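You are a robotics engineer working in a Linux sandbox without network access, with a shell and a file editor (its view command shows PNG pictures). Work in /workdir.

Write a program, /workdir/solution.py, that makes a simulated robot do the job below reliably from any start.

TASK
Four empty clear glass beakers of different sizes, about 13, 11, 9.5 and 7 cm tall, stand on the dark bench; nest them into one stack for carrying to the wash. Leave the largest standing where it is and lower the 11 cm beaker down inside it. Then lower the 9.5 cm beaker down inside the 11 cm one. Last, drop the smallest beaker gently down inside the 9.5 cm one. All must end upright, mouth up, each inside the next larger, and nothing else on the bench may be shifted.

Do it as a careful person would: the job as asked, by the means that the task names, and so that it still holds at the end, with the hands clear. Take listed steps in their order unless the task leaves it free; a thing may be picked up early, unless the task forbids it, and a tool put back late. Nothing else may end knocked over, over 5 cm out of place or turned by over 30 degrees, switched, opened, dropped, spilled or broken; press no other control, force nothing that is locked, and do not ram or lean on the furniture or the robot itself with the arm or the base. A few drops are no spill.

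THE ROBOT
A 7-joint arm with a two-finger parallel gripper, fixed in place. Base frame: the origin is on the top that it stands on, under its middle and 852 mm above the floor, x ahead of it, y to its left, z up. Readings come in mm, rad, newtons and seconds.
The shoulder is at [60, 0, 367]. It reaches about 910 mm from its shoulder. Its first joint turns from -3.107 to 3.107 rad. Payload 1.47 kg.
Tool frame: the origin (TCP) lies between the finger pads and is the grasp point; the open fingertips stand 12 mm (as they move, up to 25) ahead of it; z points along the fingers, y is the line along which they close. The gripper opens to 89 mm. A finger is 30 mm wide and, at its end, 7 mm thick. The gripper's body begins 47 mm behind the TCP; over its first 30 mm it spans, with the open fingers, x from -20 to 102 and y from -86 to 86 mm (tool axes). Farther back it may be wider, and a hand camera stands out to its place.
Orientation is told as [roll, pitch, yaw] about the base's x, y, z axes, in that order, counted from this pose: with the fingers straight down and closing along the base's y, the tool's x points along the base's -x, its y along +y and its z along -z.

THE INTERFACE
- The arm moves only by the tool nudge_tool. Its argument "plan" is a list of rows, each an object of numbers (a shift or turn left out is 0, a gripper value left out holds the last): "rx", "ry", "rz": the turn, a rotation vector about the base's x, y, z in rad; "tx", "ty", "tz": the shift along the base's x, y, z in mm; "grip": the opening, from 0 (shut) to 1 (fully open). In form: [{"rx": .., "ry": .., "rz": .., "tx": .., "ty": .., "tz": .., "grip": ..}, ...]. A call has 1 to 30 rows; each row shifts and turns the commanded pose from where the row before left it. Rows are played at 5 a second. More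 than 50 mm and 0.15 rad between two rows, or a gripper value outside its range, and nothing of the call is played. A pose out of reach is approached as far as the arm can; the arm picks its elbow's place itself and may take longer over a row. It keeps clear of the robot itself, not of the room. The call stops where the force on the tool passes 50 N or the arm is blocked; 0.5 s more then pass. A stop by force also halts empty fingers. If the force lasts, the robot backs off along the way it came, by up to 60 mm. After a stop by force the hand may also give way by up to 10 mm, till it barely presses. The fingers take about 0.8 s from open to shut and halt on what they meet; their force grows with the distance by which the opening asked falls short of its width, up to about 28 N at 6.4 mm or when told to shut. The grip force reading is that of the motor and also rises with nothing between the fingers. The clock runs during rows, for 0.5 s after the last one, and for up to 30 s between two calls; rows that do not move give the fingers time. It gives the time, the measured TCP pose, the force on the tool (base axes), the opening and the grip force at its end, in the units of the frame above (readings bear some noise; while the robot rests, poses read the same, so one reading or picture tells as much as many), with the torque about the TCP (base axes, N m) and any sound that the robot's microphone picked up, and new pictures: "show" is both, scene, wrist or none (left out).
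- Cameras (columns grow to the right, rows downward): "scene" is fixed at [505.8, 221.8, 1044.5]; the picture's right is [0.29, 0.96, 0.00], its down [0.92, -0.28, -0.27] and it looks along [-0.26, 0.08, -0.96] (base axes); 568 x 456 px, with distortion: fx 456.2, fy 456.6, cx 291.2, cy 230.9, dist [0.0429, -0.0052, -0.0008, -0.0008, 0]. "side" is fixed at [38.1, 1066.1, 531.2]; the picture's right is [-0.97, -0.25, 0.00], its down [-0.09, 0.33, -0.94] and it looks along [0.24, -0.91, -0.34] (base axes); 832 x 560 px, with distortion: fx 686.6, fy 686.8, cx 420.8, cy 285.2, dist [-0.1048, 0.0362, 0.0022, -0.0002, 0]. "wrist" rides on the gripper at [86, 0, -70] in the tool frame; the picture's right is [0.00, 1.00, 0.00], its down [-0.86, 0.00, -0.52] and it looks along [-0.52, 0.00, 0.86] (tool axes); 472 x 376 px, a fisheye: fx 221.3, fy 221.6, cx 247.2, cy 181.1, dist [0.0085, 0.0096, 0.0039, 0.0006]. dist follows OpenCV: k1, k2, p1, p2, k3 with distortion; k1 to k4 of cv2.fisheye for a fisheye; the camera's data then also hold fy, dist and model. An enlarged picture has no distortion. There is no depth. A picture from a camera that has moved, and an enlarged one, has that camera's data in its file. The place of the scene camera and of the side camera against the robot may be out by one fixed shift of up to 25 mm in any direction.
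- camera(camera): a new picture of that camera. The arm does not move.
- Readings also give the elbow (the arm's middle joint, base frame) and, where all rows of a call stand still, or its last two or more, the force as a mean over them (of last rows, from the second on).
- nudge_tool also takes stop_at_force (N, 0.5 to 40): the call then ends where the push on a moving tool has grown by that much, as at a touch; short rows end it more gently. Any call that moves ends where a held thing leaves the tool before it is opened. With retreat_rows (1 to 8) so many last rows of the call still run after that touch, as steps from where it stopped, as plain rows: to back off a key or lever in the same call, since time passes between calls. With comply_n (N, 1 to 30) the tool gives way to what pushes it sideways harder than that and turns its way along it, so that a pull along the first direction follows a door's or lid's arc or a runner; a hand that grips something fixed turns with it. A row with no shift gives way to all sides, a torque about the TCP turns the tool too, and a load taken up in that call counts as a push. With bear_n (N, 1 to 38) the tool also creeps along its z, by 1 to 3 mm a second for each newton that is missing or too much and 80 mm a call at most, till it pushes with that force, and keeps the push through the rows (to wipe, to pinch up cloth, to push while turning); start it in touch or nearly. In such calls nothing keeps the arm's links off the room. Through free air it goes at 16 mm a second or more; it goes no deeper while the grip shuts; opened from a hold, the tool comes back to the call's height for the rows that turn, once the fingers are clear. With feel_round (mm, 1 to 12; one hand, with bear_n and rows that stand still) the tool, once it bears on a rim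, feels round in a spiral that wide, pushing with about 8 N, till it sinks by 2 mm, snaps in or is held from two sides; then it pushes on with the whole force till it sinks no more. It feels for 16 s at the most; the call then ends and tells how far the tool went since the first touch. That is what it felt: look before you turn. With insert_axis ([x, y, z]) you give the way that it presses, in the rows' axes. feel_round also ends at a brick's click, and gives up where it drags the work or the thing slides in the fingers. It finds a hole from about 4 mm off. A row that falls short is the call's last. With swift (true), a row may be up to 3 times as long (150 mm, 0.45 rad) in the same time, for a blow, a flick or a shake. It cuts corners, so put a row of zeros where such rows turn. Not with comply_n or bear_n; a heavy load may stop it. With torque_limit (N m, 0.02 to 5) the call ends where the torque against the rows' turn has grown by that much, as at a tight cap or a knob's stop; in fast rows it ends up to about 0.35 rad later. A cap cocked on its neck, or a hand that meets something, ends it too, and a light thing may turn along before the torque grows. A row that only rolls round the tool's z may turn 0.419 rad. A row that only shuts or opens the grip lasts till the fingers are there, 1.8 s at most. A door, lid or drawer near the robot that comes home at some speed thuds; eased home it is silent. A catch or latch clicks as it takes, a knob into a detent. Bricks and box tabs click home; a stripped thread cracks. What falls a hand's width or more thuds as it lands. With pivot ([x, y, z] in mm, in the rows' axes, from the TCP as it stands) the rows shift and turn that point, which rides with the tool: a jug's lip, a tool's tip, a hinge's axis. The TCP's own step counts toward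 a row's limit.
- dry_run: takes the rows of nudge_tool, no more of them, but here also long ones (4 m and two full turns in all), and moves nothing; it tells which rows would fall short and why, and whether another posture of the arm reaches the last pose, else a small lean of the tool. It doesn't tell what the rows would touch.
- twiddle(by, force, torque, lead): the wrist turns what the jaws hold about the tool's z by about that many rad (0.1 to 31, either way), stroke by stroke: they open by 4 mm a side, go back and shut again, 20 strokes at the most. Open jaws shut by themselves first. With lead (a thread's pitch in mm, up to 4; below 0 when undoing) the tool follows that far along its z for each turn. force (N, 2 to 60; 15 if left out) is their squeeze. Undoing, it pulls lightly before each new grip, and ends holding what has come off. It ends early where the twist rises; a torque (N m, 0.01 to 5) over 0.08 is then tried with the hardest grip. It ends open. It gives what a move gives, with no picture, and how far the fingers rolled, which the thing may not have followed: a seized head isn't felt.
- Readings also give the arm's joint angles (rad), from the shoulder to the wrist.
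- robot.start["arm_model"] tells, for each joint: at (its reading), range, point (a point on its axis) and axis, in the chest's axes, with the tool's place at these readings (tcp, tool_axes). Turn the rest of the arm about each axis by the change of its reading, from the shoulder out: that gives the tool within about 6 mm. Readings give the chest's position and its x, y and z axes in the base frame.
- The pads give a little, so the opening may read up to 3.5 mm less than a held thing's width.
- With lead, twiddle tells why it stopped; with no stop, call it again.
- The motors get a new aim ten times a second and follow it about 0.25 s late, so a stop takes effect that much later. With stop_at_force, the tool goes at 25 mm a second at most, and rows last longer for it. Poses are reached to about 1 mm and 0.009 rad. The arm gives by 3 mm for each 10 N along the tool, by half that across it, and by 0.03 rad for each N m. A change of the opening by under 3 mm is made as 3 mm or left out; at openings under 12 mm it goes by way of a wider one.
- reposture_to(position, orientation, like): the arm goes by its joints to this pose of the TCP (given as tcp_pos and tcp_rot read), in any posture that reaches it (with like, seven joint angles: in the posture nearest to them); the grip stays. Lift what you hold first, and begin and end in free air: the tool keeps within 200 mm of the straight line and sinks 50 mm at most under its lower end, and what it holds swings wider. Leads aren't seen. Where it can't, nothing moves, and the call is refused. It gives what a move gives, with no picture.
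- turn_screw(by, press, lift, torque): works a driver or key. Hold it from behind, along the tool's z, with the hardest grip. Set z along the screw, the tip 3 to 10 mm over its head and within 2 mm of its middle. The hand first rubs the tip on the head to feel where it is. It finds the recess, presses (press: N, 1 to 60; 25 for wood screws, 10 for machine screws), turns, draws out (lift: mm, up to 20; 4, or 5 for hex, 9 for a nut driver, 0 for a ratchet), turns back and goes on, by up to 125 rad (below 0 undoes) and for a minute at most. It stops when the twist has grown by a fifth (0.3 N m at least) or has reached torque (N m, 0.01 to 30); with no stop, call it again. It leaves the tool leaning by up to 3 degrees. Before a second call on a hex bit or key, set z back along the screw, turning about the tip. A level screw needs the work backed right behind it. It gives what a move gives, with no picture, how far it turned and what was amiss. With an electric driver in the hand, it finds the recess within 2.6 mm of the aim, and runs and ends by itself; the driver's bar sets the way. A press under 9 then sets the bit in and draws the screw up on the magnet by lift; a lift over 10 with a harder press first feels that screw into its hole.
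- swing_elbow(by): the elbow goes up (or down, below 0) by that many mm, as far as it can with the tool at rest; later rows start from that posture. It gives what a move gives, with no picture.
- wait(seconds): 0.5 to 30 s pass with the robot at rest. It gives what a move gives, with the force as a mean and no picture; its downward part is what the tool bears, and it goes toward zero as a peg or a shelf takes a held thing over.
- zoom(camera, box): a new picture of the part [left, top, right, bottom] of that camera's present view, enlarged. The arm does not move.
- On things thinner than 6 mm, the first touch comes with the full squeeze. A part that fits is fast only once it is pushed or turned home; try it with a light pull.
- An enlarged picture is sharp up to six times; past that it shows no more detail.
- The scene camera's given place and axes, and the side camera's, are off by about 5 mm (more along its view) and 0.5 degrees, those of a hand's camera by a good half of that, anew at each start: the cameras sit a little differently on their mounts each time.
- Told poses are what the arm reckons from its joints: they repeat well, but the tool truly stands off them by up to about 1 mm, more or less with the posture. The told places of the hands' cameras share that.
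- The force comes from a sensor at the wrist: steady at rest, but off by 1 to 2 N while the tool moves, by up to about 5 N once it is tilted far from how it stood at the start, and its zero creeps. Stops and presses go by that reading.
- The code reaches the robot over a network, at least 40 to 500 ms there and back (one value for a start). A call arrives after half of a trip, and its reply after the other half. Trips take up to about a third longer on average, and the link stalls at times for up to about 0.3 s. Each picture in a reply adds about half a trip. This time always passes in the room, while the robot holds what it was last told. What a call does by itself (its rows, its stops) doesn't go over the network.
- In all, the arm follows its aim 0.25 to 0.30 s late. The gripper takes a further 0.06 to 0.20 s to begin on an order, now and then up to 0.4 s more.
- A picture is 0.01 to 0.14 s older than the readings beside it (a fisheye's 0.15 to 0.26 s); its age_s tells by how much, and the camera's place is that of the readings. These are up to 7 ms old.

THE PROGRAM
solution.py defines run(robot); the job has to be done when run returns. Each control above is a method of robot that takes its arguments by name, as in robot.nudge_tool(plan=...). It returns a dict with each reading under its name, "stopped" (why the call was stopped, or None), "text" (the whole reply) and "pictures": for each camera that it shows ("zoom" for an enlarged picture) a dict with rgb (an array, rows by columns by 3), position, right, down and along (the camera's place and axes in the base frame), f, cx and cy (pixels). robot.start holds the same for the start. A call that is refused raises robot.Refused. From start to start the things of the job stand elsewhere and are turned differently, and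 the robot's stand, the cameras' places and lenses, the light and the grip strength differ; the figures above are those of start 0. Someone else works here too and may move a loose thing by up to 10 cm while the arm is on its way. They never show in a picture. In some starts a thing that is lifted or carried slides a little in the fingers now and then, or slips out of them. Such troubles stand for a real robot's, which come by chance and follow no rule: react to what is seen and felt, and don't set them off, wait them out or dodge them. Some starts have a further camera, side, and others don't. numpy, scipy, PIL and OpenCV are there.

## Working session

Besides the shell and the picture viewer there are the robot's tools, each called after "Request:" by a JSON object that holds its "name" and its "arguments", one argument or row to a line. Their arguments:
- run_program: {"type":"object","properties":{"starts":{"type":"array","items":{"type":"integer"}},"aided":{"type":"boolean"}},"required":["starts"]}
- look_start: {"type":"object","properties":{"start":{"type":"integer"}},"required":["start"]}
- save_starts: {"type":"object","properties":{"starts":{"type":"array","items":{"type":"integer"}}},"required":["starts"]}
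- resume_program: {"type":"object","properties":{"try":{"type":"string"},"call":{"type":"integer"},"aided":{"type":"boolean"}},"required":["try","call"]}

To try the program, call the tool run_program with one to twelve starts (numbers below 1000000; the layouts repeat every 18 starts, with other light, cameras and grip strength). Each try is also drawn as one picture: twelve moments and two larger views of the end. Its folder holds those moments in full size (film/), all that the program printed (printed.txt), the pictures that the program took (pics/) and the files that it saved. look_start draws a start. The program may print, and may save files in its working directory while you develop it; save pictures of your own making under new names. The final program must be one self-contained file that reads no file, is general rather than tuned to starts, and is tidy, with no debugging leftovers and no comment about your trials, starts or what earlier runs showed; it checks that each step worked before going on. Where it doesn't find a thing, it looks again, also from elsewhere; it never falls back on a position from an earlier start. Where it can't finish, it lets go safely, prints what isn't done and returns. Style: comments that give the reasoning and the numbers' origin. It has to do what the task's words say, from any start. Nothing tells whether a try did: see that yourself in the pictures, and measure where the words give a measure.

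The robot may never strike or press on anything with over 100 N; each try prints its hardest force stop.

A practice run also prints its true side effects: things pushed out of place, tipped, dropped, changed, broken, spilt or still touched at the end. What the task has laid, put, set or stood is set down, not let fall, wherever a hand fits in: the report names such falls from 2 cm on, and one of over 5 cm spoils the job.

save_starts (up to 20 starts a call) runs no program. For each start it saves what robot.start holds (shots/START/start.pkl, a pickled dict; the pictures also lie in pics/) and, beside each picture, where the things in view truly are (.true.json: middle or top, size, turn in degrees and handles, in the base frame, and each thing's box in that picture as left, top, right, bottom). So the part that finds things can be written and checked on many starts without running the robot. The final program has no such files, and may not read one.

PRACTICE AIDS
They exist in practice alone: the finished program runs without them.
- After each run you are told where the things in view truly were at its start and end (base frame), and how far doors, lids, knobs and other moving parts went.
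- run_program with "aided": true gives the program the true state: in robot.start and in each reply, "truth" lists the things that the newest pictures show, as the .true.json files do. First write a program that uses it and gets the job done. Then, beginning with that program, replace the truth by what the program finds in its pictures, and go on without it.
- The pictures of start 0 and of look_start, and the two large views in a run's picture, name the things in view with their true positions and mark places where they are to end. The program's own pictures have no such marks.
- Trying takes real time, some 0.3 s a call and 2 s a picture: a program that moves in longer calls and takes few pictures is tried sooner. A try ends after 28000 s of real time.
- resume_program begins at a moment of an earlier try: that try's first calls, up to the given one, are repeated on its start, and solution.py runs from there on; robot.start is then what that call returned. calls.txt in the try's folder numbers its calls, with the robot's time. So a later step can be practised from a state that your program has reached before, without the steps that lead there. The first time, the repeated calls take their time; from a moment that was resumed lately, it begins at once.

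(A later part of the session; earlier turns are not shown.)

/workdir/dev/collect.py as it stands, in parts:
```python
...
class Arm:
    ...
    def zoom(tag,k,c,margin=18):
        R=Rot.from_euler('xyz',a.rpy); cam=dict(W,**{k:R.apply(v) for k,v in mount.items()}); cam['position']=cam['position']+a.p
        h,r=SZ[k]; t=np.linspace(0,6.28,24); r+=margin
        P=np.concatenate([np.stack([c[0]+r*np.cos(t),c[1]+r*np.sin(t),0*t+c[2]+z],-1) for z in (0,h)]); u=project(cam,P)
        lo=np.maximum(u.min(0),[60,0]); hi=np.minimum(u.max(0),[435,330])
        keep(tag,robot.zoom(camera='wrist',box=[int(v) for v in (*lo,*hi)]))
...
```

Request:
{"name": "run_program", "arguments": {
  "starts": [1,2,3,5,8,10,14,16,17],
  "aided": true
}}

```text
start 1: the program ran to its end; ended at 144 s after 103 calls; force stops 0; side effects: none; picture: runs/008_start1/film.png
truly, at the start (base frame, mm): glass beaker middle [326.0, 473.0, 48.0], turned 37.0 degrees; dirty glass beaker middle [293.0, 293.0, 40.0], turned 155.0 degrees; beaker top [326.0, 473.0, -3.0], turned 37.0 degrees; glass beaker middle [693.0, 423.0, 28.0], turned 39.0 degrees; dirty beaker top [293.0, 293.0, -3.0], turned 155.0 degrees; glass beaker middle [559.0, 522.0, 56.0], turned -75.0 degrees
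truly, at the end (base frame, mm): glass beaker middle [560.0, 521.0, 52.0], turned 23.0 degrees; beaker top [559.0, 521.0, -3.0], turned -75.0 degrees; dirty glass beaker middle [559.0, 521.0, 48.0], turned 150.0 degrees; beaker top [560.0, 521.0, 1.0], turned 23.0 degrees; glass beaker middle [558.0, 524.0, 40.0], turned 25.0 degrees; dirty beaker top [559.0, 521.0, 5.0], turned 150.0 degrees; glass beaker middle [559.0, 521.0, 56.0], turned -75.0 degrees; rubber stamp middle [705.0, 578.0, 32.0], turned -135.0 degrees; batch card middle [530.0, 644.0, -6.0], turned -135.0 degrees; stapler arm middle [803.0, 322.0, 34.0], turned to -0.0 degrees (shut 0.0, open 9.0); stapler middle [803.0, 324.0, 9.0], turned -115.0 degrees; gel imager power switch middle [874.0, 779.0, 171.0], turned to 10.0 degrees (shut -10.0, open 10.0); safety goggles middle [632.0, 113.0, 30.0], turned -135.0 degrees
truly, parts that move: stapler arm turns from 0 (shut) to 9 (open) degrees: -0 at the start, -0 to -0 on the way, -0 at the end; gel imager power switch turns from -10 (shut) to 10 (open) degrees: 10 at the start, 10 to 10 on the way, 10 at the end
1 lean 6 w 48.0 wt 1.3 1.31 lift [1. 0. 0.] 0.0 over [ 1.  0. -1.] 0.0
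   down tcp above bench 107.8 foot 3.0 elbow [256.0, 211.0, 444.0]
2 lean 6 w 38.2 wt 1.11 1.11 lift [-2. -1. -2.] 2.0 over [-2.  1. -3.] 1.0
   down tcp above bench 102.3 foot 7.0 elbow [258.9, 207.7, 440.8]
3 lean 14 w 24.2 wt 0.5 0.47 lift [-2. -1. -3.] 1.0 over [-1.  0. -1.] 0.0
   down tcp above bench 101.2 foot 24.0 elbow [249.0, 203.0, 475.1]
END [[1.0, 0.0, 4.0], [0.0, 0.0, 8.0], [-1.0, 3.0, 12.0]]

start 2: the program ran to its end; ended at 147 s after 103 calls; force stops 0; side effects: none; picture: runs/008_start2/film.png
truly, at the start (base frame, mm): glass beaker middle [387.0, 497.0, 46.0], turned -142.0 degrees; beaker top [385.0, 189.0, -6.0], turned -42.0 degrees; dirty glass beaker middle [289.0, 389.0, 38.0], turned -22.0 degrees; beaker top [387.0, 497.0, -6.0], turned -142.0 degrees; glass beaker middle [502.0, 294.0, 25.0], turned 13.0 degrees; dirty beaker top [289.0, 389.0, -6.0], turned -22.0 degrees; ring binder middle [372.0, -143.0, 149.0], turned -138.0 degrees; glass beaker middle [385.0, 189.0, 54.0], turned -42.0 degrees; ring binder middle [309.0, -200.0, 149.0], turned -138.0 degrees; pen middle [470.0, -28.0, -5.0], turned -48.0 degrees; safety goggles middle [624.0, 70.0, 28.0], turned -138.0 degrees
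truly, at the end (base frame, mm): glass beaker middle [385.0, 190.0, 50.0], turned -169.0 degrees; beaker top [385.0, 190.0, -6.0], turned -43.0 degrees; dirty glass beaker middle [384.0, 189.0, 46.0], turned -51.0 degrees; beaker top [385.0, 190.0, -2.0], turned -169.0 degrees; glass beaker middle [387.0, 192.0, 37.0], turned 9.0 degrees; dirty beaker top [384.0, 189.0, 2.0], turned -51.0 degrees; glass beaker middle [385.0, 190.0, 54.0], turned -43.0 degrees; safety goggles middle [624.0, 70.0, 28.0], turned -138.0 degrees; pen middle [470.0, -28.0, -5.0], turned -48.0 degrees; ring binder middle [372.0, -143.0, 149.0], turned -138.0 degrees; ring binder middle [309.0, -200.0, 149.0], turned -138.0 degrees; rubber stamp middle [640.0, 462.0, 29.0], turned -138.0 degrees
truly, parts that move: stapler arm turns from 0 (shut) to 9 (open) degrees: -0 at the start, -0 to -0 on the way, -0 at the end; sixth assay bench cabinet top drawer slides from 0 (shut) to 430 (open) mm: 0 at the start, 0 to 0 on the way, 0 at the end
1 lean 0 w 47.6 wt 1.38 1.53 lift [ 0. -1. -1.] 0.0 over [ 0. -1. -1.] 1.0
   down tcp above bench 108.7 foot 4.0 elbow [154.0, 64.0, 641.9]
2 lean 0 w 39.2 wt 0.99 1.16 lift [ 1. -1.  0.] 0.0 over [ 1.  0. -1.] 1.0
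   down tcp above bench 103.3 foot 9.0 elbow [159.9, 64.0, 640.3]
3 lean 0 w 24.0 wt 0.48 0.51 lift [-1.  0. -2.] 2.0 over [-1.  0.  0.] 1.0
   down tcp above bench 98.3 foot 21.0 elbow [166.1, 63.8, 637.0]
END [[0.0, 0.0, 4.0], [-1.0, -1.0, 8.0], [2.0, 2.0, 12.0]]

start 3: the program ran to its end; ended at 161 s after 103 calls; force stops 0; side effects: none; picture: runs/008_start3/film.png
truly, at the start (base frame, mm): glass beaker middle [613.0, 516.0, 46.0], turned -62.0 degrees; beaker top [400.0, 323.0, -6.0], turned -131.0 degrees; dirty glass beaker middle [579.0, 378.0, 38.0], turned -125.0 degrees; beaker top [613.0, 516.0, -6.0], turned -62.0 degrees; glass beaker middle [531.0, 161.0, 25.0], turned 160.0 degrees; dirty beaker top [579.0, 378.0, -6.0], turned -125.0 degrees; glass beaker middle [400.0, 323.0, 54.0], turned -131.0 degrees; tip box middle [619.0, 68.0, 673.0], turned -135.0 degrees
truly, at the end (base frame, mm): glass beaker middle [400.0, 323.0, 50.0], turned -80.0 degrees; beaker top [400.0, 323.0, -6.0], turned -132.0 degrees; dirty glass beaker middle [399.0, 324.0, 46.0], turned -117.0 degrees; beaker top [400.0, 323.0, -2.0], turned -80.0 degrees; glass beaker middle [401.0, 326.0, 37.0], turned 178.0 degrees; dirty beaker top [399.0, 324.0, 2.0], turned -117.0 degrees; glass beaker middle [400.0, 323.0, 54.0], turned -132.0 degrees; safety goggles middle [675.0, 108.0, 28.0], turned -135.0 degrees; pen middle [527.0, 1.0, -5.0], turned -45.0 degrees; batch card middle [566.0, 637.0, -8.0], turned -135.0 degrees; rubber stamp middle [730.0, 503.0, 29.0], turned -135.0 degrees; ring binder middle [435.0, -120.0, 149.0], turned -135.0 degrees
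truly, parts that move: stapler arm turns from 0 (shut) to 9 (open) degrees: -0 at the start, -0 to -0 on the way, -0 at the end; sixth assay bench cabinet top drawer slides from 0 (shut) to 430 (open) mm: 0 at the start, 0 to 0 on the way, 0 at the end
1 lean 14 w 44.5 wt 1.24 1.32 lift [ 0.  1. -1.] 0.0 over [0. 1. 0.] 0.0
   down tcp above bench 108.4 foot 4.0 elbow [175.1, 106.9, 619.9]
2 lean 0 w 38.4 wt 0.97 0.93 lift [-1.  1. -2.] 1.0 over [-1.  0.  0.] 1.0
   down tcp above bench 103.4 foot 8.0 elbow [195.0, 104.9, 611.0]
3 lean 0 w 23.5 wt 0.48 0.47 lift [-1.  1.  2.] 0.0 over [-1.  0.  1.] 0.0
   down tcp above bench 97.1 foot 22.0 elbow [200.0, 106.0, 606.9]
END [[0.0, 0.0, 4.0], [-1.0, 1.0, 8.0], [1.0, 3.0, 12.0]]

start 5: the program ran to its end; ended at 145 s after 103 calls; force stops 0; side effects: none; picture: runs/008_start5/film.png
truly, at the start (base frame, mm): glass beaker middle [411.0, 361.0, 51.0], turned -85.0 degrees; beaker top [190.0, 261.0, 0.0], turned 9.0 degrees; dirty glass beaker middle [348.0, 212.0, 43.0], turned -47.0 degrees; beaker top [411.0, 361.0, 0.0], turned -85.0 degrees; glass beaker middle [630.0, 242.0, 31.0], turned 3.0 degrees; dirty beaker top [348.0, 212.0, 0.0], turned -47.0 degrees; glass beaker middle [190.0, 261.0, 59.0], turned 9.0 degrees
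truly, at the end (base frame, mm): glass beaker middle [191.0, 262.0, 55.0], turned -68.0 degrees; beaker top [190.0, 261.0, 0.0], turned 9.0 degrees; dirty glass beaker middle [190.0, 262.0, 51.0], turned -20.0 degrees; beaker top [191.0, 262.0, 4.0], turned -68.0 degrees; glass beaker middle [191.0, 261.0, 43.0], turned 43.0 degrees; dirty beaker top [190.0, 262.0, 8.0], turned -20.0 degrees; glass beaker middle [190.0, 261.0, 59.0], turned 9.0 degrees; sixth assay bench cabinet top drawer middle [184.0, 109.0, -207.0], slid to 0.0 (shut 0.0, open 430.0)
truly, parts that move: stapler arm turns from 0 (shut) to 9 (open) degrees: -0 at the start, -0 to -0 on the way, -0 at the end; sixth assay bench cabinet top drawer slides from 0 (shut) to 430 (open) mm: 0 at the start, 0 to 0 on the way, 0 at the end
1 lean 0 w 47.5 wt 1.16 1.04 lift [1. 0. 0.] 0.0 over [ 0.  0. -1.] 1.0
   down tcp above bench 107.6 foot 3.0 elbow [82.0, 46.0, 659.9]
2 lean 0 w 38.5 wt 1.11 1.23 lift [ 0.  0. -1.] 1.0 over [0. 0. 0.] 1.0
   down tcp above bench 101.8 foot 8.0 elbow [91.1, 51.0, 658.9]
3 lean 0 w 24.0 wt 0.22 0.56 lift [ 0.  0. -2.] 1.0 over [0. 0. 0.] 1.0
   down tcp above bench 97.8 foot 21.0 elbow [97.1, 54.0, 656.9]
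END [[1.0, 1.0, 4.0], [0.0, 1.0, 8.0], [1.0, 0.0, 12.0]]

start 8: the program ran to its end; ended at 145 s after 103 calls; force stops 0; side effects: none; picture: runs/008_start8/film.png
truly, at the start (base frame, mm): glass beaker middle [434.0, -182.0, 49.0], turned -176.0 degrees; beaker top [273.0, -150.0, -2.0], turned -126.0 degrees; dirty glass beaker middle [733.0, -178.0, 41.0], turned 136.0 degrees; beaker top [434.0, -182.0, -2.0], turned -176.0 degrees; glass beaker middle [378.0, 67.0, 29.0], turned 154.0 degrees; dirty beaker top [733.0, -178.0, -2.0], turned 136.0 degrees; glass beaker middle [273.0, -150.0, 57.0], turned -126.0 degrees
truly, at the end (base frame, mm): glass beaker middle [273.0, -150.0, 53.0], turned 174.0 degrees; beaker top [273.0, -150.0, -2.0], turned -126.0 degrees; dirty glass beaker middle [272.0, -150.0, 49.0], turned 115.0 degrees; beaker top [273.0, -150.0, 2.0], turned 174.0 degrees; glass beaker middle [273.0, -149.0, 41.0], turned 109.0 degrees; dirty beaker top [272.0, -150.0, 6.0], turned 115.0 degrees; glass beaker middle [273.0, -150.0, 57.0], turned -126.0 degrees; rubber stamp middle [169.0, 17.0, 33.0], turned 0.0 degrees; batch card middle [89.0, -154.0, -5.0], turned 0.0 degrees
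truly, parts that move: stapler arm turns from 0 (shut) to 9 (open) degrees: -0 at the start, -0 to -0 on the way, -0 at the end; sixth assay bench cabinet top drawer slides from 0 (shut) to 430 (open) mm: 0 at the start, 0 to 0 on the way, 0 at the end
1 lean 0 w 47.9 wt 1.29 1.44 lift [-1.  0. -1.] 0.0 over [ 0. -1. -1.] 0.0
   down tcp above bench 108.0 foot 4.0 elbow [66.9, -39.0, 661.9]
2 lean 0 w 39.1 wt 0.96 0.96 lift [ 0.  2. -1.] 1.0 over [1. 1. 0.] 0.0
   down tcp above bench 103.2 foot 9.0 elbow [78.0, -39.0, 662.2]
3 lean 0 w 24.3 wt 0.44 0.37 lift [-1. -1. -2.] 1.0 over [-1.  0. -1.] 1.0
   down tcp above bench 99.0 foot 21.0 elbow [86.1, -39.9, 661.0]
END [[0.0, 0.0, 4.0], [-1.0, 0.0, 8.0], [0.0, 1.0, 12.0]]

start 10: the program ran to its end; ended at 165 s after 103 calls; force stops 0; side effects: none; picture: runs/008_start10/film.png
truly, at the start (base frame, mm): glass beaker middle [568.0, 553.0, 47.0], turned -83.0 degrees; beaker top [354.0, 184.0, -4.0], turned -146.0 degrees; dirty glass beaker middle [110.0, 331.0, 39.0], turned 54.0 degrees; beaker top [568.0, 553.0, -4.0], turned -83.0 degrees; glass beaker middle [552.0, 305.0, 27.0], turned 177.0 degrees; dirty beaker top [110.0, 331.0, -4.0], turned 54.0 degrees
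truly, at the end (base frame, mm): glass beaker middle [354.0, 184.0, 51.0], turned -134.0 degrees; beaker top [354.0, 184.0, -4.0], turned -146.0 degrees; dirty glass beaker middle [354.0, 184.0, 47.0], turned 5.0 degrees; beaker top [354.0, 184.0, 0.0], turned -134.0 degrees; glass beaker middle [355.0, 186.0, 39.0], turned 177.0 degrees; dirty beaker top [354.0, 184.0, 4.0], turned 5.0 degrees; glass beaker middle [354.0, 184.0, 55.0], turned -146.0 degrees; pen middle [491.0, -14.0, -3.0], turned -42.0 degrees; safety goggles middle [634.0, 101.0, 29.0], turned -132.0 degrees; ring binder middle [407.0, -139.0, 151.0], turned -132.0 degrees; ring binder middle [350.0, -202.0, 151.0], turned -132.0 degrees; sixth assay bench cabinet top drawer middle [172.0, 137.0, -211.0], slid to 0.0 (shut 0.0, open 430.0)
truly, parts that move: gel imager power switch turns from -10 (shut) to 10 (open) degrees: 10 at the start, 10 to 10 on the way, 10 at the end; stapler arm turns from 0 (shut) to 9 (open) degrees: -0 at the start, -0 to -0 on the way, -0 at the end; sixth assay bench cabinet top drawer slides from 0 (shut) to 430 (open) mm: 0 at the start, 0 to 0 on the way, 0 at the end; fifth assay bench cabinet drawer slides from 0 (shut) to 430 (open) mm: 0 at the start, 0 to 0 on the way, 0 at the end
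1 lean 12 w 48.0 wt 1.17 1.28 lift [ 0. -1. -2.] 0.0 over [0. 0. 0.] 0.0
   down tcp above bench 107.6 foot 4.0 elbow [154.0, 21.1, 648.9]
2 lean 0 w 38.8 wt 1.15 1.19 lift [ 0.  0. -1.] 0.0 over [-1.  0. -1.] 0.0
   down tcp above bench 101.9 foot 7.0 elbow [156.9, 32.9, 645.9]
3 lean 0 w 23.7 wt 0.45 0.69 lift [ 1.  1. -1.] 1.0 over [0. 0. 0.] 0.0
   down tcp above bench 95.0 foot 18.0 elbow [165.1, 34.8, 643.1]
END [[0.0, 0.0, 4.0], [0.0, 0.0, 8.0], [1.0, 2.0, 12.0]]

start 14: the program ran to its end; ended at 158 s after 103 calls; force stops 0; side effects: none; picture: runs/008_start14/film.png
truly, at the start (base frame, mm): glass beaker middle [429.0, 538.0, 53.0], turned 131.0 degrees; beaker top [352.0, 95.0, 1.0], turned -111.0 degrees; dirty glass beaker middle [285.0, 472.0, 45.0], turned -96.0 degrees; beaker top [429.0, 538.0, 1.0], turned 131.0 degrees; glass beaker middle [655.0, 286.0, 32.0], turned -29.0 degrees; dirty beaker top [285.0, 472.0, 1.0], turned -96.0 degrees
truly, at the end (base frame, mm): glass beaker middle [354.0, 95.0, 57.0], turned 93.0 degrees; beaker top [353.0, 95.0, 1.0], turned -111.0 degrees; dirty glass beaker middle [353.0, 95.0, 53.0], turned -143.0 degrees; beaker top [354.0, 94.0, 5.0], turned 93.0 degrees; glass beaker middle [352.0, 95.0, 44.0], turned -40.0 degrees; dirty beaker top [353.0, 95.0, 9.0], turned -143.0 degrees; glass beaker middle [353.0, 95.0, 61.0], turned -111.0 degrees; ring binder middle [380.0, -124.0, 156.0], turned -138.0 degrees; pen middle [478.0, -9.0, 2.0], turned -48.0 degrees; ring binder middle [317.0, -181.0, 156.0], turned -138.0 degrees; safety goggles middle [632.0, 90.0, 34.0], turned -138.0 degrees; ring binder middle [254.0, -238.0, 156.0], turned -138.0 degrees; ring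 binder middle [191.0, -295.0, 156.0], turned -138.0 degrees; sixth assay bench cabinet top drawer middle [177.0, 175.0, -206.0], slid to 0.0 (shut 0.0, open 430.0)
truly, parts that move: stapler arm turns from 0 (shut) to 9 (open) degrees: -0 at the start, -0 to -0 on the way, -0 at the end; sixth assay bench cabinet top drawer slides from 0 (shut) to 430 (open) mm: 0 at the start, 0 to 0 on the way, 0 at the end
1 lean 0 w 47.9 wt 1.45 1.42 lift [0. 1. 0.] 1.0 over [0. 1. 1.] 0.0
   down tcp above bench 107.7 foot 4.0 elbow [118.0, 19.1, 658.0]
2 lean 0 w 39.1 wt 1.03 1.06 lift [ 0.  0. -1.] 2.0 over [ 1.  1. -1.] 1.0
   down tcp above bench 102.8 foot 8.0 elbow [124.2, 21.1, 657.1]
3 lean 0 w 23.6 wt 0.35 0.45 lift [0. 0. 0.] 1.0 over [0. 0. 0.] 2.0
STOP stopped in row 27: the arm was blocked (hand on something outside); the commanded pose is now the measured one [354.1, 95.2, 98.8] 151.2 he tool's z of: [2.443, -3.665]
the forearm leant on something, up to 58 N
chest position: [-0.1, 0.0, 366.9]
chest axes: [[1.0, 0.0, 0.0], [0.0, 1.0, 0.0], [0.0, 0.0, 1.0]]
stops so far: 1
stopped in row 27: the arm was blocked (hand on something outside); the commanded pose is now the measured one
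   down tcp above bench 101.8 foot 25.0 elbow [126.7, 22.0, 656.2]
END [[1.0, 0.0, 4.0], [0.0, 0.0, 8.0], [-1.0, 0.0, 12.0]]

start 16: the program ran to its end; ended at 132 s after 103 calls; force stops 0; side effects: none; picture: runs/008_start16/film.png
truly, at the start (base frame, mm): glass beaker middle [542.0, 285.0, 49.0], turned -162.0 degrees; beaker top [319.0, 304.0, -3.0], turned -143.0 degrees; dirty glass beaker middle [364.0, 126.0, 41.0], turned 154.0 degrees; beaker top [542.0, 285.0, -3.0], turned -162.0 degrees; glass beaker middle [494.0, 387.0, 28.0], turned -29.0 degrees; dirty beaker top [364.0, 126.0, -3.0], turned 154.0 degrees; ring binder middle [446.0, -108.0, 152.0], turned -135.0 degrees; ring binder middle [386.0, -168.0, 152.0], turned -135.0 degrees; pen middle [538.0, 12.0, -2.0], turned -45.0 degrees; tip box middle [631.0, 78.0, 675.0], turned -136.0 degrees; ring binder middle [325.0, -228.0, 152.0], turned -135.0 degrees; safety goggles middle [687.0, 118.0, 31.0], turned -135.0 degrees; media bottle middle [513.0, -36.0, 733.0], turned -143.0 degrees; glass beaker middle [319.0, 304.0, 57.0], turned -143.0 degrees; media bottle middle [434.0, -117.0, 733.0], turned -155.0 degrees; tip box middle [734.0, 182.0, 675.0], turned -138.0 degrees
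truly, at the end (base frame, mm): glass beaker middle [319.0, 305.0, 53.0], turned -143.0 degrees; beaker top [319.0, 304.0, -3.0], turned -144.0 degrees; dirty glass beaker middle [319.0, 305.0, 49.0], turned -179.0 degrees; beaker top [319.0, 305.0, 1.0], turned -143.0 degrees; glass beaker middle [562.0, 256.0, 19.0], turned -15.0 degrees; dirty beaker top [319.0, 305.0, 5.0], turned -179.0 degrees; glass beaker middle [319.0, 304.0, 57.0], turned -144.0 degrees; rubber stamp middle [628.0, 454.0, 32.0], turned -135.0 degrees; pen middle [538.0, 12.0, -2.0], turned -45.0 degrees; safety goggles middle [687.0, 118.0, 31.0], turned -135.0 degrees; sixth assay bench cabinet top drawer middle [229.0, 181.0, -210.0], slid to 0.0 (shut 0.0, open 430.0); ring binder middle [446.0, -108.0, 152.0], turned -135.0 degrees
truly, parts that move: stapler arm turns from 0 (shut) to 9 (open) degrees: -0 at the start, -0 to -0 on the way, -0 at the end; sixth assay bench cabinet top drawer slides from 0 (shut) to 430 (open) mm: 0 at the start, 0 to 0 on the way, 0 at the end
1 lean 0 w 47.6 wt 1.39 1.46 lift [ 1.  0. -1.] 0.0 over [1. 1. 0.] 0.0
   down tcp above bench 108.2 foot 4.0 elbow [164.3, 74.0, 635.9]
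2 lean 0 w 38.4 wt 1.22 1.17 lift [-1.  1.  1.] 0.0 over [-1. -1.  0.] 1.0
   down tcp above bench 103.4 foot 9.0 elbow [170.1, 75.9, 633.1]
3 lean 0 w 24.0 wt -0.02 -0.05 lift [  39. -121. -157.] 89.0 over [ 243.  -48. -154.] 89.0
LOST 3 [562. 256. -16. -15.  89.]
TIPPED 3 [562. 256. -16. -15.  89.]
END [[0.0, 1.0, 4.0], [0.0, 1.0, 8.0], [243.0, -48.0, -9.0]]

start 17: the program ran to its end; ended at 134 s after 85 calls; force stops 0; side effects: none; picture: runs/008_start17/film.png
truly, at the start (base frame, mm): glass beaker middle [355.0, 230.0, 51.0], turned 165.0 degrees; beaker top [457.0, -102.0, 0.0], turned 152.0 degrees; dirty glass beaker middle [579.0, -24.0, 43.0], turned -97.0 degrees; beaker top [355.0, 230.0, 0.0], turned 165.0 degrees; glass beaker middle [843.0, -121.0, 31.0], turned 156.0 degrees; dirty beaker top [579.0, -24.0, 0.0], turned -97.0 degrees
truly, at the end (base frame, mm): glass beaker middle [457.0, -103.0, 55.0], turned 111.0 degrees; beaker top [457.0, -102.0, 0.0], turned 151.0 degrees; dirty glass beaker middle [457.0, -102.0, 51.0], turned -109.0 degrees; beaker top [457.0, -103.0, 4.0], turned 111.0 degrees; glass beaker middle [843.0, -121.0, 31.0], turned 156.0 degrees; dirty beaker top [457.0, -102.0, 8.0], turned -109.0 degrees; glass beaker middle [457.0, -102.0, 59.0], turned 151.0 degrees; safety goggles middle [504.0, -275.0, 33.0], turned -175.0 degrees; pen middle [322.0, -260.0, 1.0], turned -85.0 degrees; ring binder middle [175.0, -293.0, 155.0], turned -175.0 degrees; stapler arm middle [769.0, -222.0, 37.0], turned to -0.0 degrees (shut 0.0, open 9.0); stapler middle [771.0, -222.0, 12.0], turned -155.0 degrees; rubber stamp middle [804.0, -28.0, 35.0], turned -175.0 degrees; ring binder middle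 [90.0, -300.0, 155.0], turned -175.0 degrees
truly, parts that move: stapler arm turns from 0 (shut) to 9 (open) degrees: -0 at the start, -0 to -0 on the way, -0 at the end; sixth assay bench cabinet top drawer slides from 0 (shut) to 430 (open) mm: 0 at the start, 0 to 0 on the way, 0 at the end; fifth assay bench cabinet drawer slides from 0 (shut) to 430 (open) mm: 0 at the start, 0 to 0 on the way, 0 at the end
1 lean 0 w 47.7 wt 1.54 1.49 lift [-1. -1. -1.] 1.0 over [ 0.  1. -1.] 1.0
   down tcp above bench 108.0 foot 4.0 elbow [183.1, -35.8, 636.0]
2 lean 0 w 38.7 wt 0.86 0.8 lift [ 0.  0. -1.] 0.0 over [ 0. -1.  0.] 0.0
   down tcp above bench 102.5 foot 8.0 elbow [189.0, -33.1, 633.1]
FAR 3
END [[0.0, -1.0, 4.0], [0.0, 0.0, 8.0], [386.0, -19.0, 0.0]]
```

```bash
cd /workdir; python3 -c "
import glob,cv2,numpy as np,pickle
def f(a):
    a=np.clip(a*1.6,0,255).astype(np.uint8); s=420/max(a.shape[:2]); a=cv2.resize(a,None,fx=s,fy=s); b=np.zeros((420,420,3),np.uint8); b[:a.shape[0],:a.shape[1]]=a; return b
o,_=pickle.load(open('runs/008_start16/out.pkl','rb')); d={p['tag']:p for p in o}
r1=[f(d[k]['rgb'][...,::-1]) for k in ('src3','held3','lost')]+[f([p for p in o if p['tag']=='src3'][0]['rgb'][...,::-1])]
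for p in o[-12:]: print(p['tag'],p['B'][3],p['tcp'],p['width'])
o,_=pickle.load(open('runs/008_start14/out.pkl','rb')); d={p['tag']:p for p in o}
r2=[f(d[k]['rgb'][...,::-1]) for k in ('over1','overw3','down3')]+[f(cv2.imread(sorted(glob.glob('runs/008_start14/film/*'))[-2]))]
for k in ('down1','down2','down3'): print(d[k]['joints'],d[k]['rpy'],d[k]['tcp'])
cv2.imwrite('/tmp/a.png',np.vstack([np.hstack(r1),np.hstack(r2)]))"; sed -n 80,100p runs/008_start16/calls.txt | tr '\n' ';'; tail -14 runs/008_start14/calls.txt | tr '\n' ';'
```

```text
after [494. 387.  -7. -29.   0.] [319.9 304.2 184.8] 16.4
tgt [494. 387.  -7. -29.   0.] [316.3 303.5 185.7] 88.8
src3 [494. 387.  -7. -29.   0.] [496.  390.5 164.6] 88.8
x [494. 387.  -7. -29.   0.] [496.  390.5 164.6] 88.8
held3 [533. 266. -19. 160.  89.] [494.1 386.7 213.3] 24.8
over3 [562. 256. -16. -15.  89.] [318.9 304.3 215.2] 24.8
overw3 [562. 256. -16. -15.  89.] [318.9 304.3 215.2] 24.8
lost [562. 256. -16. -15.  89.] [318.9 304.3 215.2] 24.8
tgt [562. 256. -16. -15.  89.] [319.3 305.  185.6] 88.8
src3 [562. 256. -16. -15.  89.] [562.8 257.4 165.5] 88.8
x [562. 256. -16. -15.  89.] [562.8 257.4 165.5] 88.8
tgt [562. 256. -16. -15.  89.] [316.3 302.3 184.6] 88.8
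[0.353, 0.031, -0.038, 2.826, -0.017, 0.286, 0.616] [0.005 0.004 2.855] [353.2  95.  104.7]
[0.332, 0.051, -0.019, 2.827, -0.017, 0.262, 0.614] [0.003 0.005 2.857] [353.   94.8  99.8]
[0.304, 0.061, 0.009, 2.813, -0.016, 0.278, 0.613] [ 0.009 -0.007  2.857] [354.1  95.2  98.8]
80 105.4 s nudge_tool;81 107.8 s nudge_tool;82 107.8 s zoom;83 107.9 s camera;84 109.3 s nudge_tool;85 110.5 s nudge_tool;86 112.2 s nudge_tool;87 114.4 s nudge_tool;88 116.2 s nudge_tool;89 119.4 s nudge_tool;90 119.5 s zoom;91 121.8 s nudge_tool;92 123.6 s nudge_tool;93 123.7 s zoom;94 123.7 s camera;95 123.8 s camera;96 125.2 s nudge_tool;97 125.3 s zoom;98 126.1 s nudge_tool;99 128.9 s nudge_tool;100 128.9 s zoom;90 138.6 s zoom;91 142.3 s nudge_tool;92 144.1 s nudge_tool;93 144.2 s zoom;94 144.4 s camera;95 145.3 s nudge_tool;96 151.2 s nudge_tool;97 151.3 s zoom;98 153.4 s nudge_tool;99 155.1 s nudge_tool;100 156.5 s nudge_tool;101 156.6 s zoom;102 157.9 s nudge_tool;103 158.0 s zoom;
```

View /tmp/a.png

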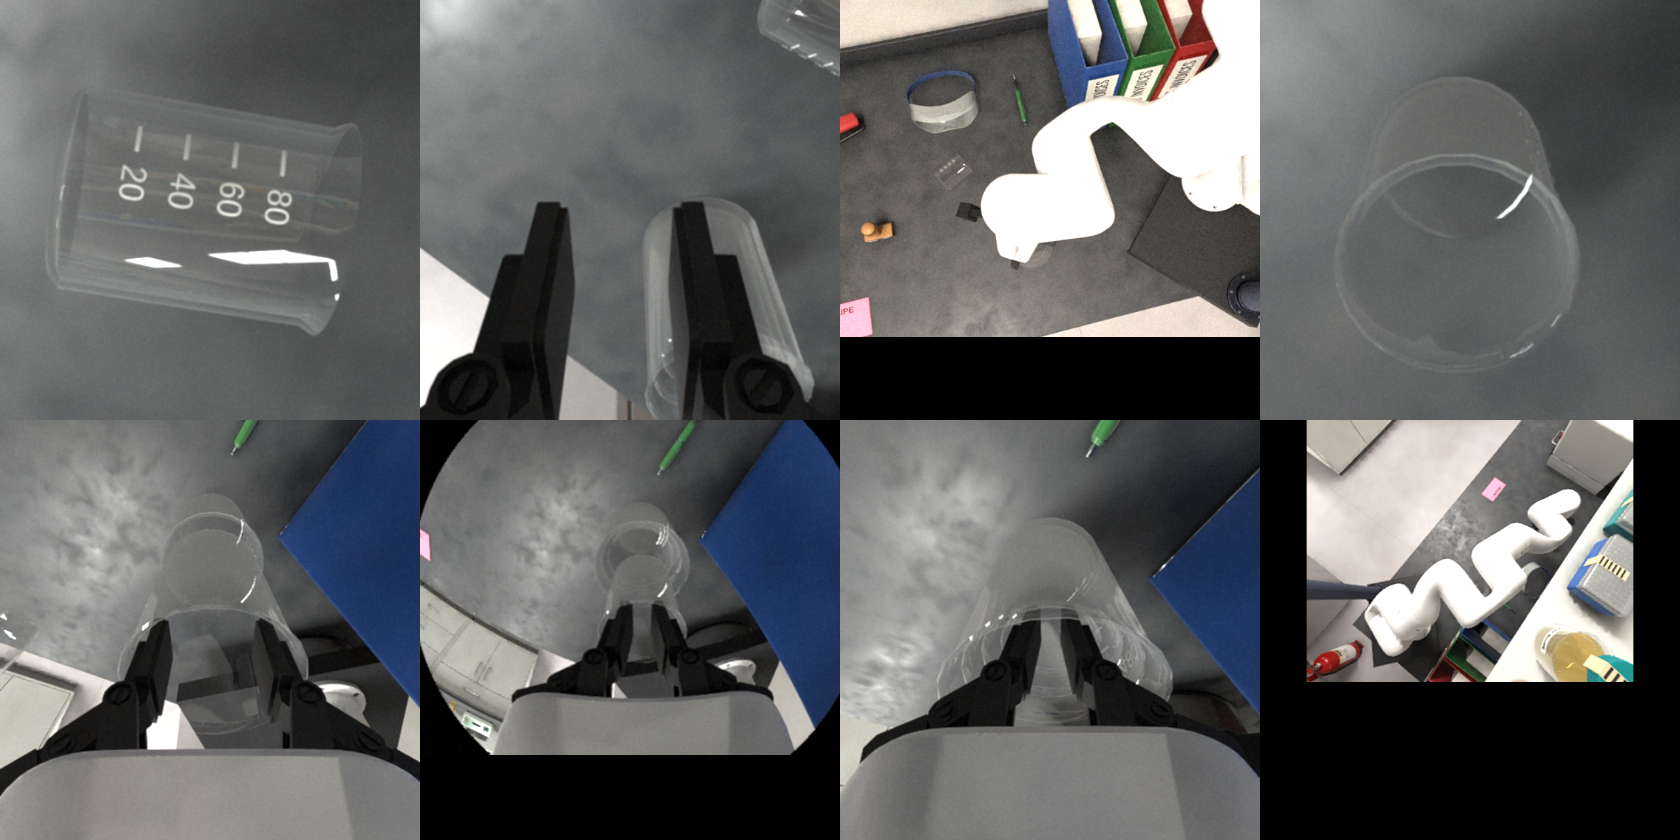

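```bash
cd /workdir && cat > solution.py <<'EOF'
def tr(r,h):
    return [(t['centre'],t['tilt'],t['foot_top_z']) for t in r['truth'] if 'centre' in t and t.get('size',[0,0,0])[2]==h]
def run(robot):
    print(robot.start['width'],robot.start['tcp_pos'])
    r=robot.zoom(camera='wrist',box=[150,100,350,330]); print(tr(r,70))
    for i in range(9):
        r=robot.nudge_tool(plan=[dict(tz=16)],show='wrist'); print(r['clock'],r['tcp_pos'][2],r['width'],r['ft_force'],tr(r,70),r['stopped'],[k+str(r[k]) for k in r if 'sound' in k or 'hear' in k])
EOF
```

```text
(no output)
```

Request:
{"name": "resume_program", "arguments": {
  "try": "runs/008_start16",
  "call": 88,
  "aided": true
}}

```text
start 16: the program ran to its end; ended at 124 s after 10 calls; force stops 0; side effects: none; picture: runs/009_start16/film.png
truly, at the start (base frame, mm): glass beaker middle [542.0, 285.0, 49.0], turned -162.0 degrees; beaker top [319.0, 304.0, -3.0], turned -143.0 degrees; dirty glass beaker middle [364.0, 126.0, 41.0], turned 154.0 degrees; beaker top [542.0, 285.0, -3.0], turned -162.0 degrees; glass beaker middle [494.0, 387.0, 28.0], turned -29.0 degrees; dirty beaker top [364.0, 126.0, -3.0], turned 154.0 degrees; ring binder middle [446.0, -108.0, 152.0], turned -135.0 degrees; ring binder middle [386.0, -168.0, 152.0], turned -135.0 degrees; pen middle [538.0, 12.0, -2.0], turned -45.0 degrees; tip box middle [631.0, 78.0, 675.0], turned -136.0 degrees; ring binder middle [325.0, -228.0, 152.0], turned -135.0 degrees; safety goggles middle [687.0, 118.0, 31.0], turned -135.0 degrees; media bottle middle [513.0, -36.0, 733.0], turned -143.0 degrees; glass beaker middle [319.0, 304.0, 57.0], turned -143.0 degrees; media bottle middle [434.0, -117.0, 733.0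], turned -155.0 degrees; tip box middle [734.0, 182.0, 675.0], turned -138.0 degrees
truly, at the end (base frame, mm): glass beaker middle [319.0, 305.0, 53.0], turned -143.0 degrees; beaker top [319.0, 304.0, -3.0], turned -144.0 degrees; dirty glass beaker middle [319.0, 305.0, 49.0], turned -179.0 degrees; beaker top [319.0, 305.0, 1.0], turned -143.0 degrees; glass beaker middle [492.0, 398.0, 28.0], turned -20.0 degrees; dirty beaker top [319.0, 305.0, 5.0], turned -179.0 degrees; rubber stamp middle [628.0, 454.0, 32.0], turned -135.0 degrees; glass beaker middle [319.0, 304.0, 57.0], turned -144.0 degrees; batch card middle [582.0, 648.0, -6.0], turned -135.0 degrees; safety goggles middle [687.0, 118.0, 31.0], turned -135.0 degrees; stapler arm middle [856.0, 328.0, 34.0], turned to -0.0 degrees (shut 0.0, open 9.0); stapler middle [857.0, 329.0, 9.0], turned -115.0 degrees; pen middle [538.0, 12.0, -2.0], turned -45.0 degrees
truly, parts that move: stapler arm turns from 0 (shut) to 9 (open) degrees: -0 at the start, -0 to -0 on the way, -0 at the end; sixth assay bench cabinet top drawer slides from 0 (shut) to 430 (open) mm: 0 at the start, 0 to 0 on the way, 0 at the end
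24.0 [493.4, 387.0, 70.7]
[([493.0, 387.0, 28.0], 0, [-7.0, 64.0])]
117.2 85.7 24.4 [0.4, 0.1, -0.4] [([493.0, 387.0, 40.0], 1, [5.0, 76.0])] None []
118.0 101.1 24.4 [0.2, 0.0, -0.4] [([492.0, 385.0, 51.0], 1, [15.0, 87.0])] None []
118.9 117.2 24.8 [0.3, 0.2, 0.3] [([492.0, 398.0, 28.0], 0, [-7.0, 63.0])] None []
119.7 134.0 24.8 [0.3, 0.1, 0.1] [([492.0, 398.0, 28.0], 0, [-7.0, 63.0])] None []
120.5 149.6 24.8 [0.4, 0.1, 0.0] [([492.0, 398.0, 28.0], 0, [-7.0, 63.0])] None []
121.3 164.9 24.8 [0.0, 0.3, -0.2] [([492.0, 398.0, 28.0], 0, [-7.0, 63.0])] None []
122.2 181.2 24.8 [0.2, 0.1, 0.1] [([492.0, 398.0, 28.0], 0, [-7.0, 63.0])] None []
123.0 197.7 24.8 [0.3, 0.2, 0.0] [([492.0, 398.0, 28.0], 0, [-7.0, 63.0])] None []
123.8 212.8 24.8 [0.4, 0.4, 0.0] [([492.0, 398.0, 28.0], 0, [-7.0, 63.0])] None []
```

```bash
cd /workdir && cat > solution.py <<'EOF'
def tr(r,h):
    return [(t['centre'],t['tilt'],t['foot_top_z']) for t in r['truth'] if 'centre' in t and t.get('size',[0,0,0])[2]==h]
def run(robot):
    r=robot.nudge_tool(plan=[dict(tz=-6),dict(tz=-6),dict(tz=0)])
    r=robot.nudge_tool(plan=[dict(grip=23/89)]+[dict(tz=0)]*3); print(r['width'],r['tcp_pos'])
    for i in range(7):
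        r=robot.nudge_tool(plan=[dict(tz=16 if i<4 else 0)],show='wrist'); print(r['clock'],r['tcp_pos'][2],r['width'],r['ft_force'],tr(r,70),r['stopped'])
EOF
```

```text
(no output)
```

Request:
{"name": "resume_program", "arguments": {
  "try": "runs/008_start16",
  "call": 87,
  "aided": true
}}

```text
start 16: the program ran to its end; ended at 123 s after 9 calls; force stops 0; side effects: beaker s13 is still touched; picture: runs/010_start16/film.png
truly, at the start (base frame, mm): glass beaker middle [542.0, 285.0, 49.0], turned -162.0 degrees; beaker top [319.0, 304.0, -3.0], turned -143.0 degrees; dirty glass beaker middle [364.0, 126.0, 41.0], turned 154.0 degrees; beaker top [542.0, 285.0, -3.0], turned -162.0 degrees; glass beaker middle [494.0, 387.0, 28.0], turned -29.0 degrees; dirty beaker top [364.0, 126.0, -3.0], turned 154.0 degrees; ring binder middle [446.0, -108.0, 152.0], turned -135.0 degrees; ring binder middle [386.0, -168.0, 152.0], turned -135.0 degrees; pen middle [538.0, 12.0, -2.0], turned -45.0 degrees; tip box middle [631.0, 78.0, 675.0], turned -136.0 degrees; ring binder middle [325.0, -228.0, 152.0], turned -135.0 degrees; safety goggles middle [687.0, 118.0, 31.0], turned -135.0 degrees; media bottle middle [513.0, -36.0, 733.0], turned -143.0 degrees; glass beaker middle [319.0, 304.0, 57.0], turned -143.0 degrees; media bottle middle [434.0, -117.0, 733.0], turned -155.0 degrees; tip box middle [734.0, 182.0, 675.0], turned -138.0 degrees
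truly, at the end (base frame, mm): glass beaker middle [319.0, 305.0, 53.0], turned -143.0 degrees; beaker top [319.0, 304.0, -3.0], turned -144.0 degrees; dirty glass beaker middle [319.0, 305.0, 49.0], turned -179.0 degrees; beaker top [319.0, 305.0, 1.0], turned -143.0 degrees; glass beaker middle [493.0, 387.0, 92.0], turned -29.0 degrees; dirty beaker top [319.0, 305.0, 5.0], turned -179.0 degrees; rubber stamp middle [628.0, 454.0, 32.0], turned -135.0 degrees; glass beaker middle [319.0, 304.0, 57.0], turned -144.0 degrees; batch card middle [582.0, 648.0, -6.0], turned -135.0 degrees; safety goggles middle [687.0, 118.0, 31.0], turned -135.0 degrees; stapler arm middle [856.0, 328.0, 34.0], turned to -0.0 degrees (shut 0.0, open 9.0); stapler middle [857.0, 329.0, 9.0], turned -115.0 degrees; pen middle [538.0, 12.0, -2.0], turned -45.0 degrees
truly, parts that move: stapler arm turns from 0 (shut) to 9 (open) degrees: -0 at the start, -0 to -0 on the way, -0 at the end; sixth assay bench cabinet top drawer slides from 0 (shut) to 430 (open) mm: 0 at the start, 0 to 0 on the way, 0 at the end
19.6 [493.6, 386.8, 57.6]
118.2 72.6 19.6 [0.1, 0.0, -0.5] [([493.0, 387.0, 43.0], 0, [8.0, 79.0])] None
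119.2 89.6 19.6 [0.5, 0.2, -0.3] [([493.0, 387.0, 60.0], 0, [25.0, 96.0])] None
120.0 105.1 19.6 [0.3, 0.2, -0.2] [([492.0, 387.0, 76.0], 0, [41.0, 111.0])] None
120.8 121.0 19.6 [0.3, 0.1, -0.5] [([493.0, 387.0, 92.0], 0, [56.0, 127.0])] None
121.7 121.1 19.6 [0.1, 0.3, -0.5] [([493.0, 387.0, 92.0], 0, [57.0, 127.0])] None
122.5 121.1 19.6 [0.3, 0.1, -0.4] [([493.0, 387.0, 92.0], 0, [57.0, 127.0])] None
123.3 121.1 19.6 [0.3, 0.3, -0.3] [([493.0, 387.0, 92.0], 0, [57.0, 127.0])] None
```

```bash
cd /workdir && cat > solution.py <<'EOF'
import numpy as np
def tr(r,h):
    return [t for t in r['truth'] if 'centre' in t and t.get('size',[0,0,0])[2]==h][0]
def run(robot):
    last=[robot.start]
    def go(p,n=3,**k):
        d=(np.array(p)-last[0]['tcp_pos'])/n
        last[0]=robot.nudge_tool(plan=[dict(tx=d[0],ty=d[1],tz=d[2])]*n,**k); return last[0]
    def grip(w):
        last[0]=robot.nudge_tool(plan=[dict(grip=w/89)]+[dict(tz=0)]*3); return last[0]
    x,y=494,387
    for dep,w in [(17,25),(17,25),(17,29),(17,34),(14,25),(14,30),(21,25),(21,30),(25,24),(17,25)]:
        z=63+24.5-dep
        go([x,y,z]); r=grip(w); o=[r['width']]; r=go([x,y,z+16],1)
        for i in range(4):
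            t=tr(robot.camera(camera='wrist'),70); o.append(round(t['centre'][2]-28-(last[0]['tcp_pos'][2]-z),1)); robot.wait(seconds=1)
        print(dep,w,o,last[0]['width'])
        go([x,y,z]); grip(3); go([x,y,100]); x,y=tr(robot.camera(camera='wrist'),70)['centre'][:2]; go([x,y,100])
EOF
```

```text
(no output)
```

Request:
{"name": "resume_program", "arguments": {
  "try": "runs/008_start16",
  "call": 87,
  "aided": true
}}

```text
start 16: the program ran to its end; ended at 275 s after 160 calls; force stops 0; side effects: none; picture: runs/011_start16/film.png
truly, at the start (base frame, mm): glass beaker middle [542.0, 285.0, 49.0], turned -162.0 degrees; beaker top [319.0, 304.0, -3.0], turned -143.0 degrees; dirty glass beaker middle [364.0, 126.0, 41.0], turned 154.0 degrees; beaker top [542.0, 285.0, -3.0], turned -162.0 degrees; glass beaker middle [494.0, 387.0, 28.0], turned -29.0 degrees; dirty beaker top [364.0, 126.0, -3.0], turned 154.0 degrees; ring binder middle [446.0, -108.0, 152.0], turned -135.0 degrees; ring binder middle [386.0, -168.0, 152.0], turned -135.0 degrees; pen middle [538.0, 12.0, -2.0], turned -45.0 degrees; tip box middle [631.0, 78.0, 675.0], turned -136.0 degrees; ring binder middle [325.0, -228.0, 152.0], turned -135.0 degrees; safety goggles middle [687.0, 118.0, 31.0], turned -135.0 degrees; media bottle middle [513.0, -36.0, 733.0], turned -143.0 degrees; glass beaker middle [319.0, 304.0, 57.0], turned -143.0 degrees; media bottle middle [434.0, -117.0, 733.0], turned -155.0 degrees; tip box middle [734.0, 182.0, 675.0], turned -138.0 degrees
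truly, at the end (base frame, mm): glass beaker middle [319.0, 305.0, 53.0], turned -143.0 degrees; beaker top [319.0, 304.0, -3.0], turned -144.0 degrees; dirty glass beaker middle [319.0, 305.0, 49.0], turned -179.0 degrees; beaker top [319.0, 305.0, 1.0], turned -143.0 degrees; glass beaker middle [493.0, 364.0, 28.0], turned -30.0 degrees; dirty beaker top [319.0, 305.0, 5.0], turned -179.0 degrees; rubber stamp middle [628.0, 454.0, 32.0], turned -135.0 degrees; glass beaker middle [319.0, 304.0, 57.0], turned -144.0 degrees; safety goggles middle [687.0, 118.0, 31.0], turned -135.0 degrees; batch card middle [582.0, 648.0, -6.0], turned -135.0 degrees; pen middle [538.0, 12.0, -2.0], turned -45.0 degrees; stapler arm middle [856.0, 328.0, 34.0], turned to -0.0 degrees (shut 0.0, open 9.0); stapler middle [857.0, 329.0, 9.0], turned -115.0 degrees; sixth assay bench cabinet top drawer middle [229.0, 181.0, -210.0], slid to 0.0 (shut 0.0, open 430.0)
truly, parts that move: stapler arm turns from 0 (shut) to 9 (open) degrees: -0 at the start, -0 to -0 on the way, -0 at the end; sixth assay bench cabinet top drawer slides from 0 (shut) to 430 (open) mm: 0 at the start, 0 to 0 on the way, 0 at the end
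17 25 [24.0, -3.4, -13.4, -13.4, -13.4] 24.4
17 25 [24.4, -3.2, -13.2, -13.2, -13.2] 24.8
17 29 [28.8, 0.7, 0.7, 0.7, 0.7] 28.8
17 34 [34.0, 1.2, 1.2, 1.2, 1.2] 34.0
14 25 [24.0, 0.6, 0.6, 0.6, 0.6] 24.0
14 30 [30.4, 1.1, 1.1, 1.1, 1.1] 30.4
21 25 [22.8, 1.4, 1.4, 1.4, 1.4] 22.8
21 30 [28.8, 1.4, 1.4, 1.4, 1.4] 28.8
25 24 [20.0, 0.7, 0.7, 0.7, 0.7] 20.0
17 25 [24.4, 1.0, 1.0, 1.0, 1.0] 24.4
```

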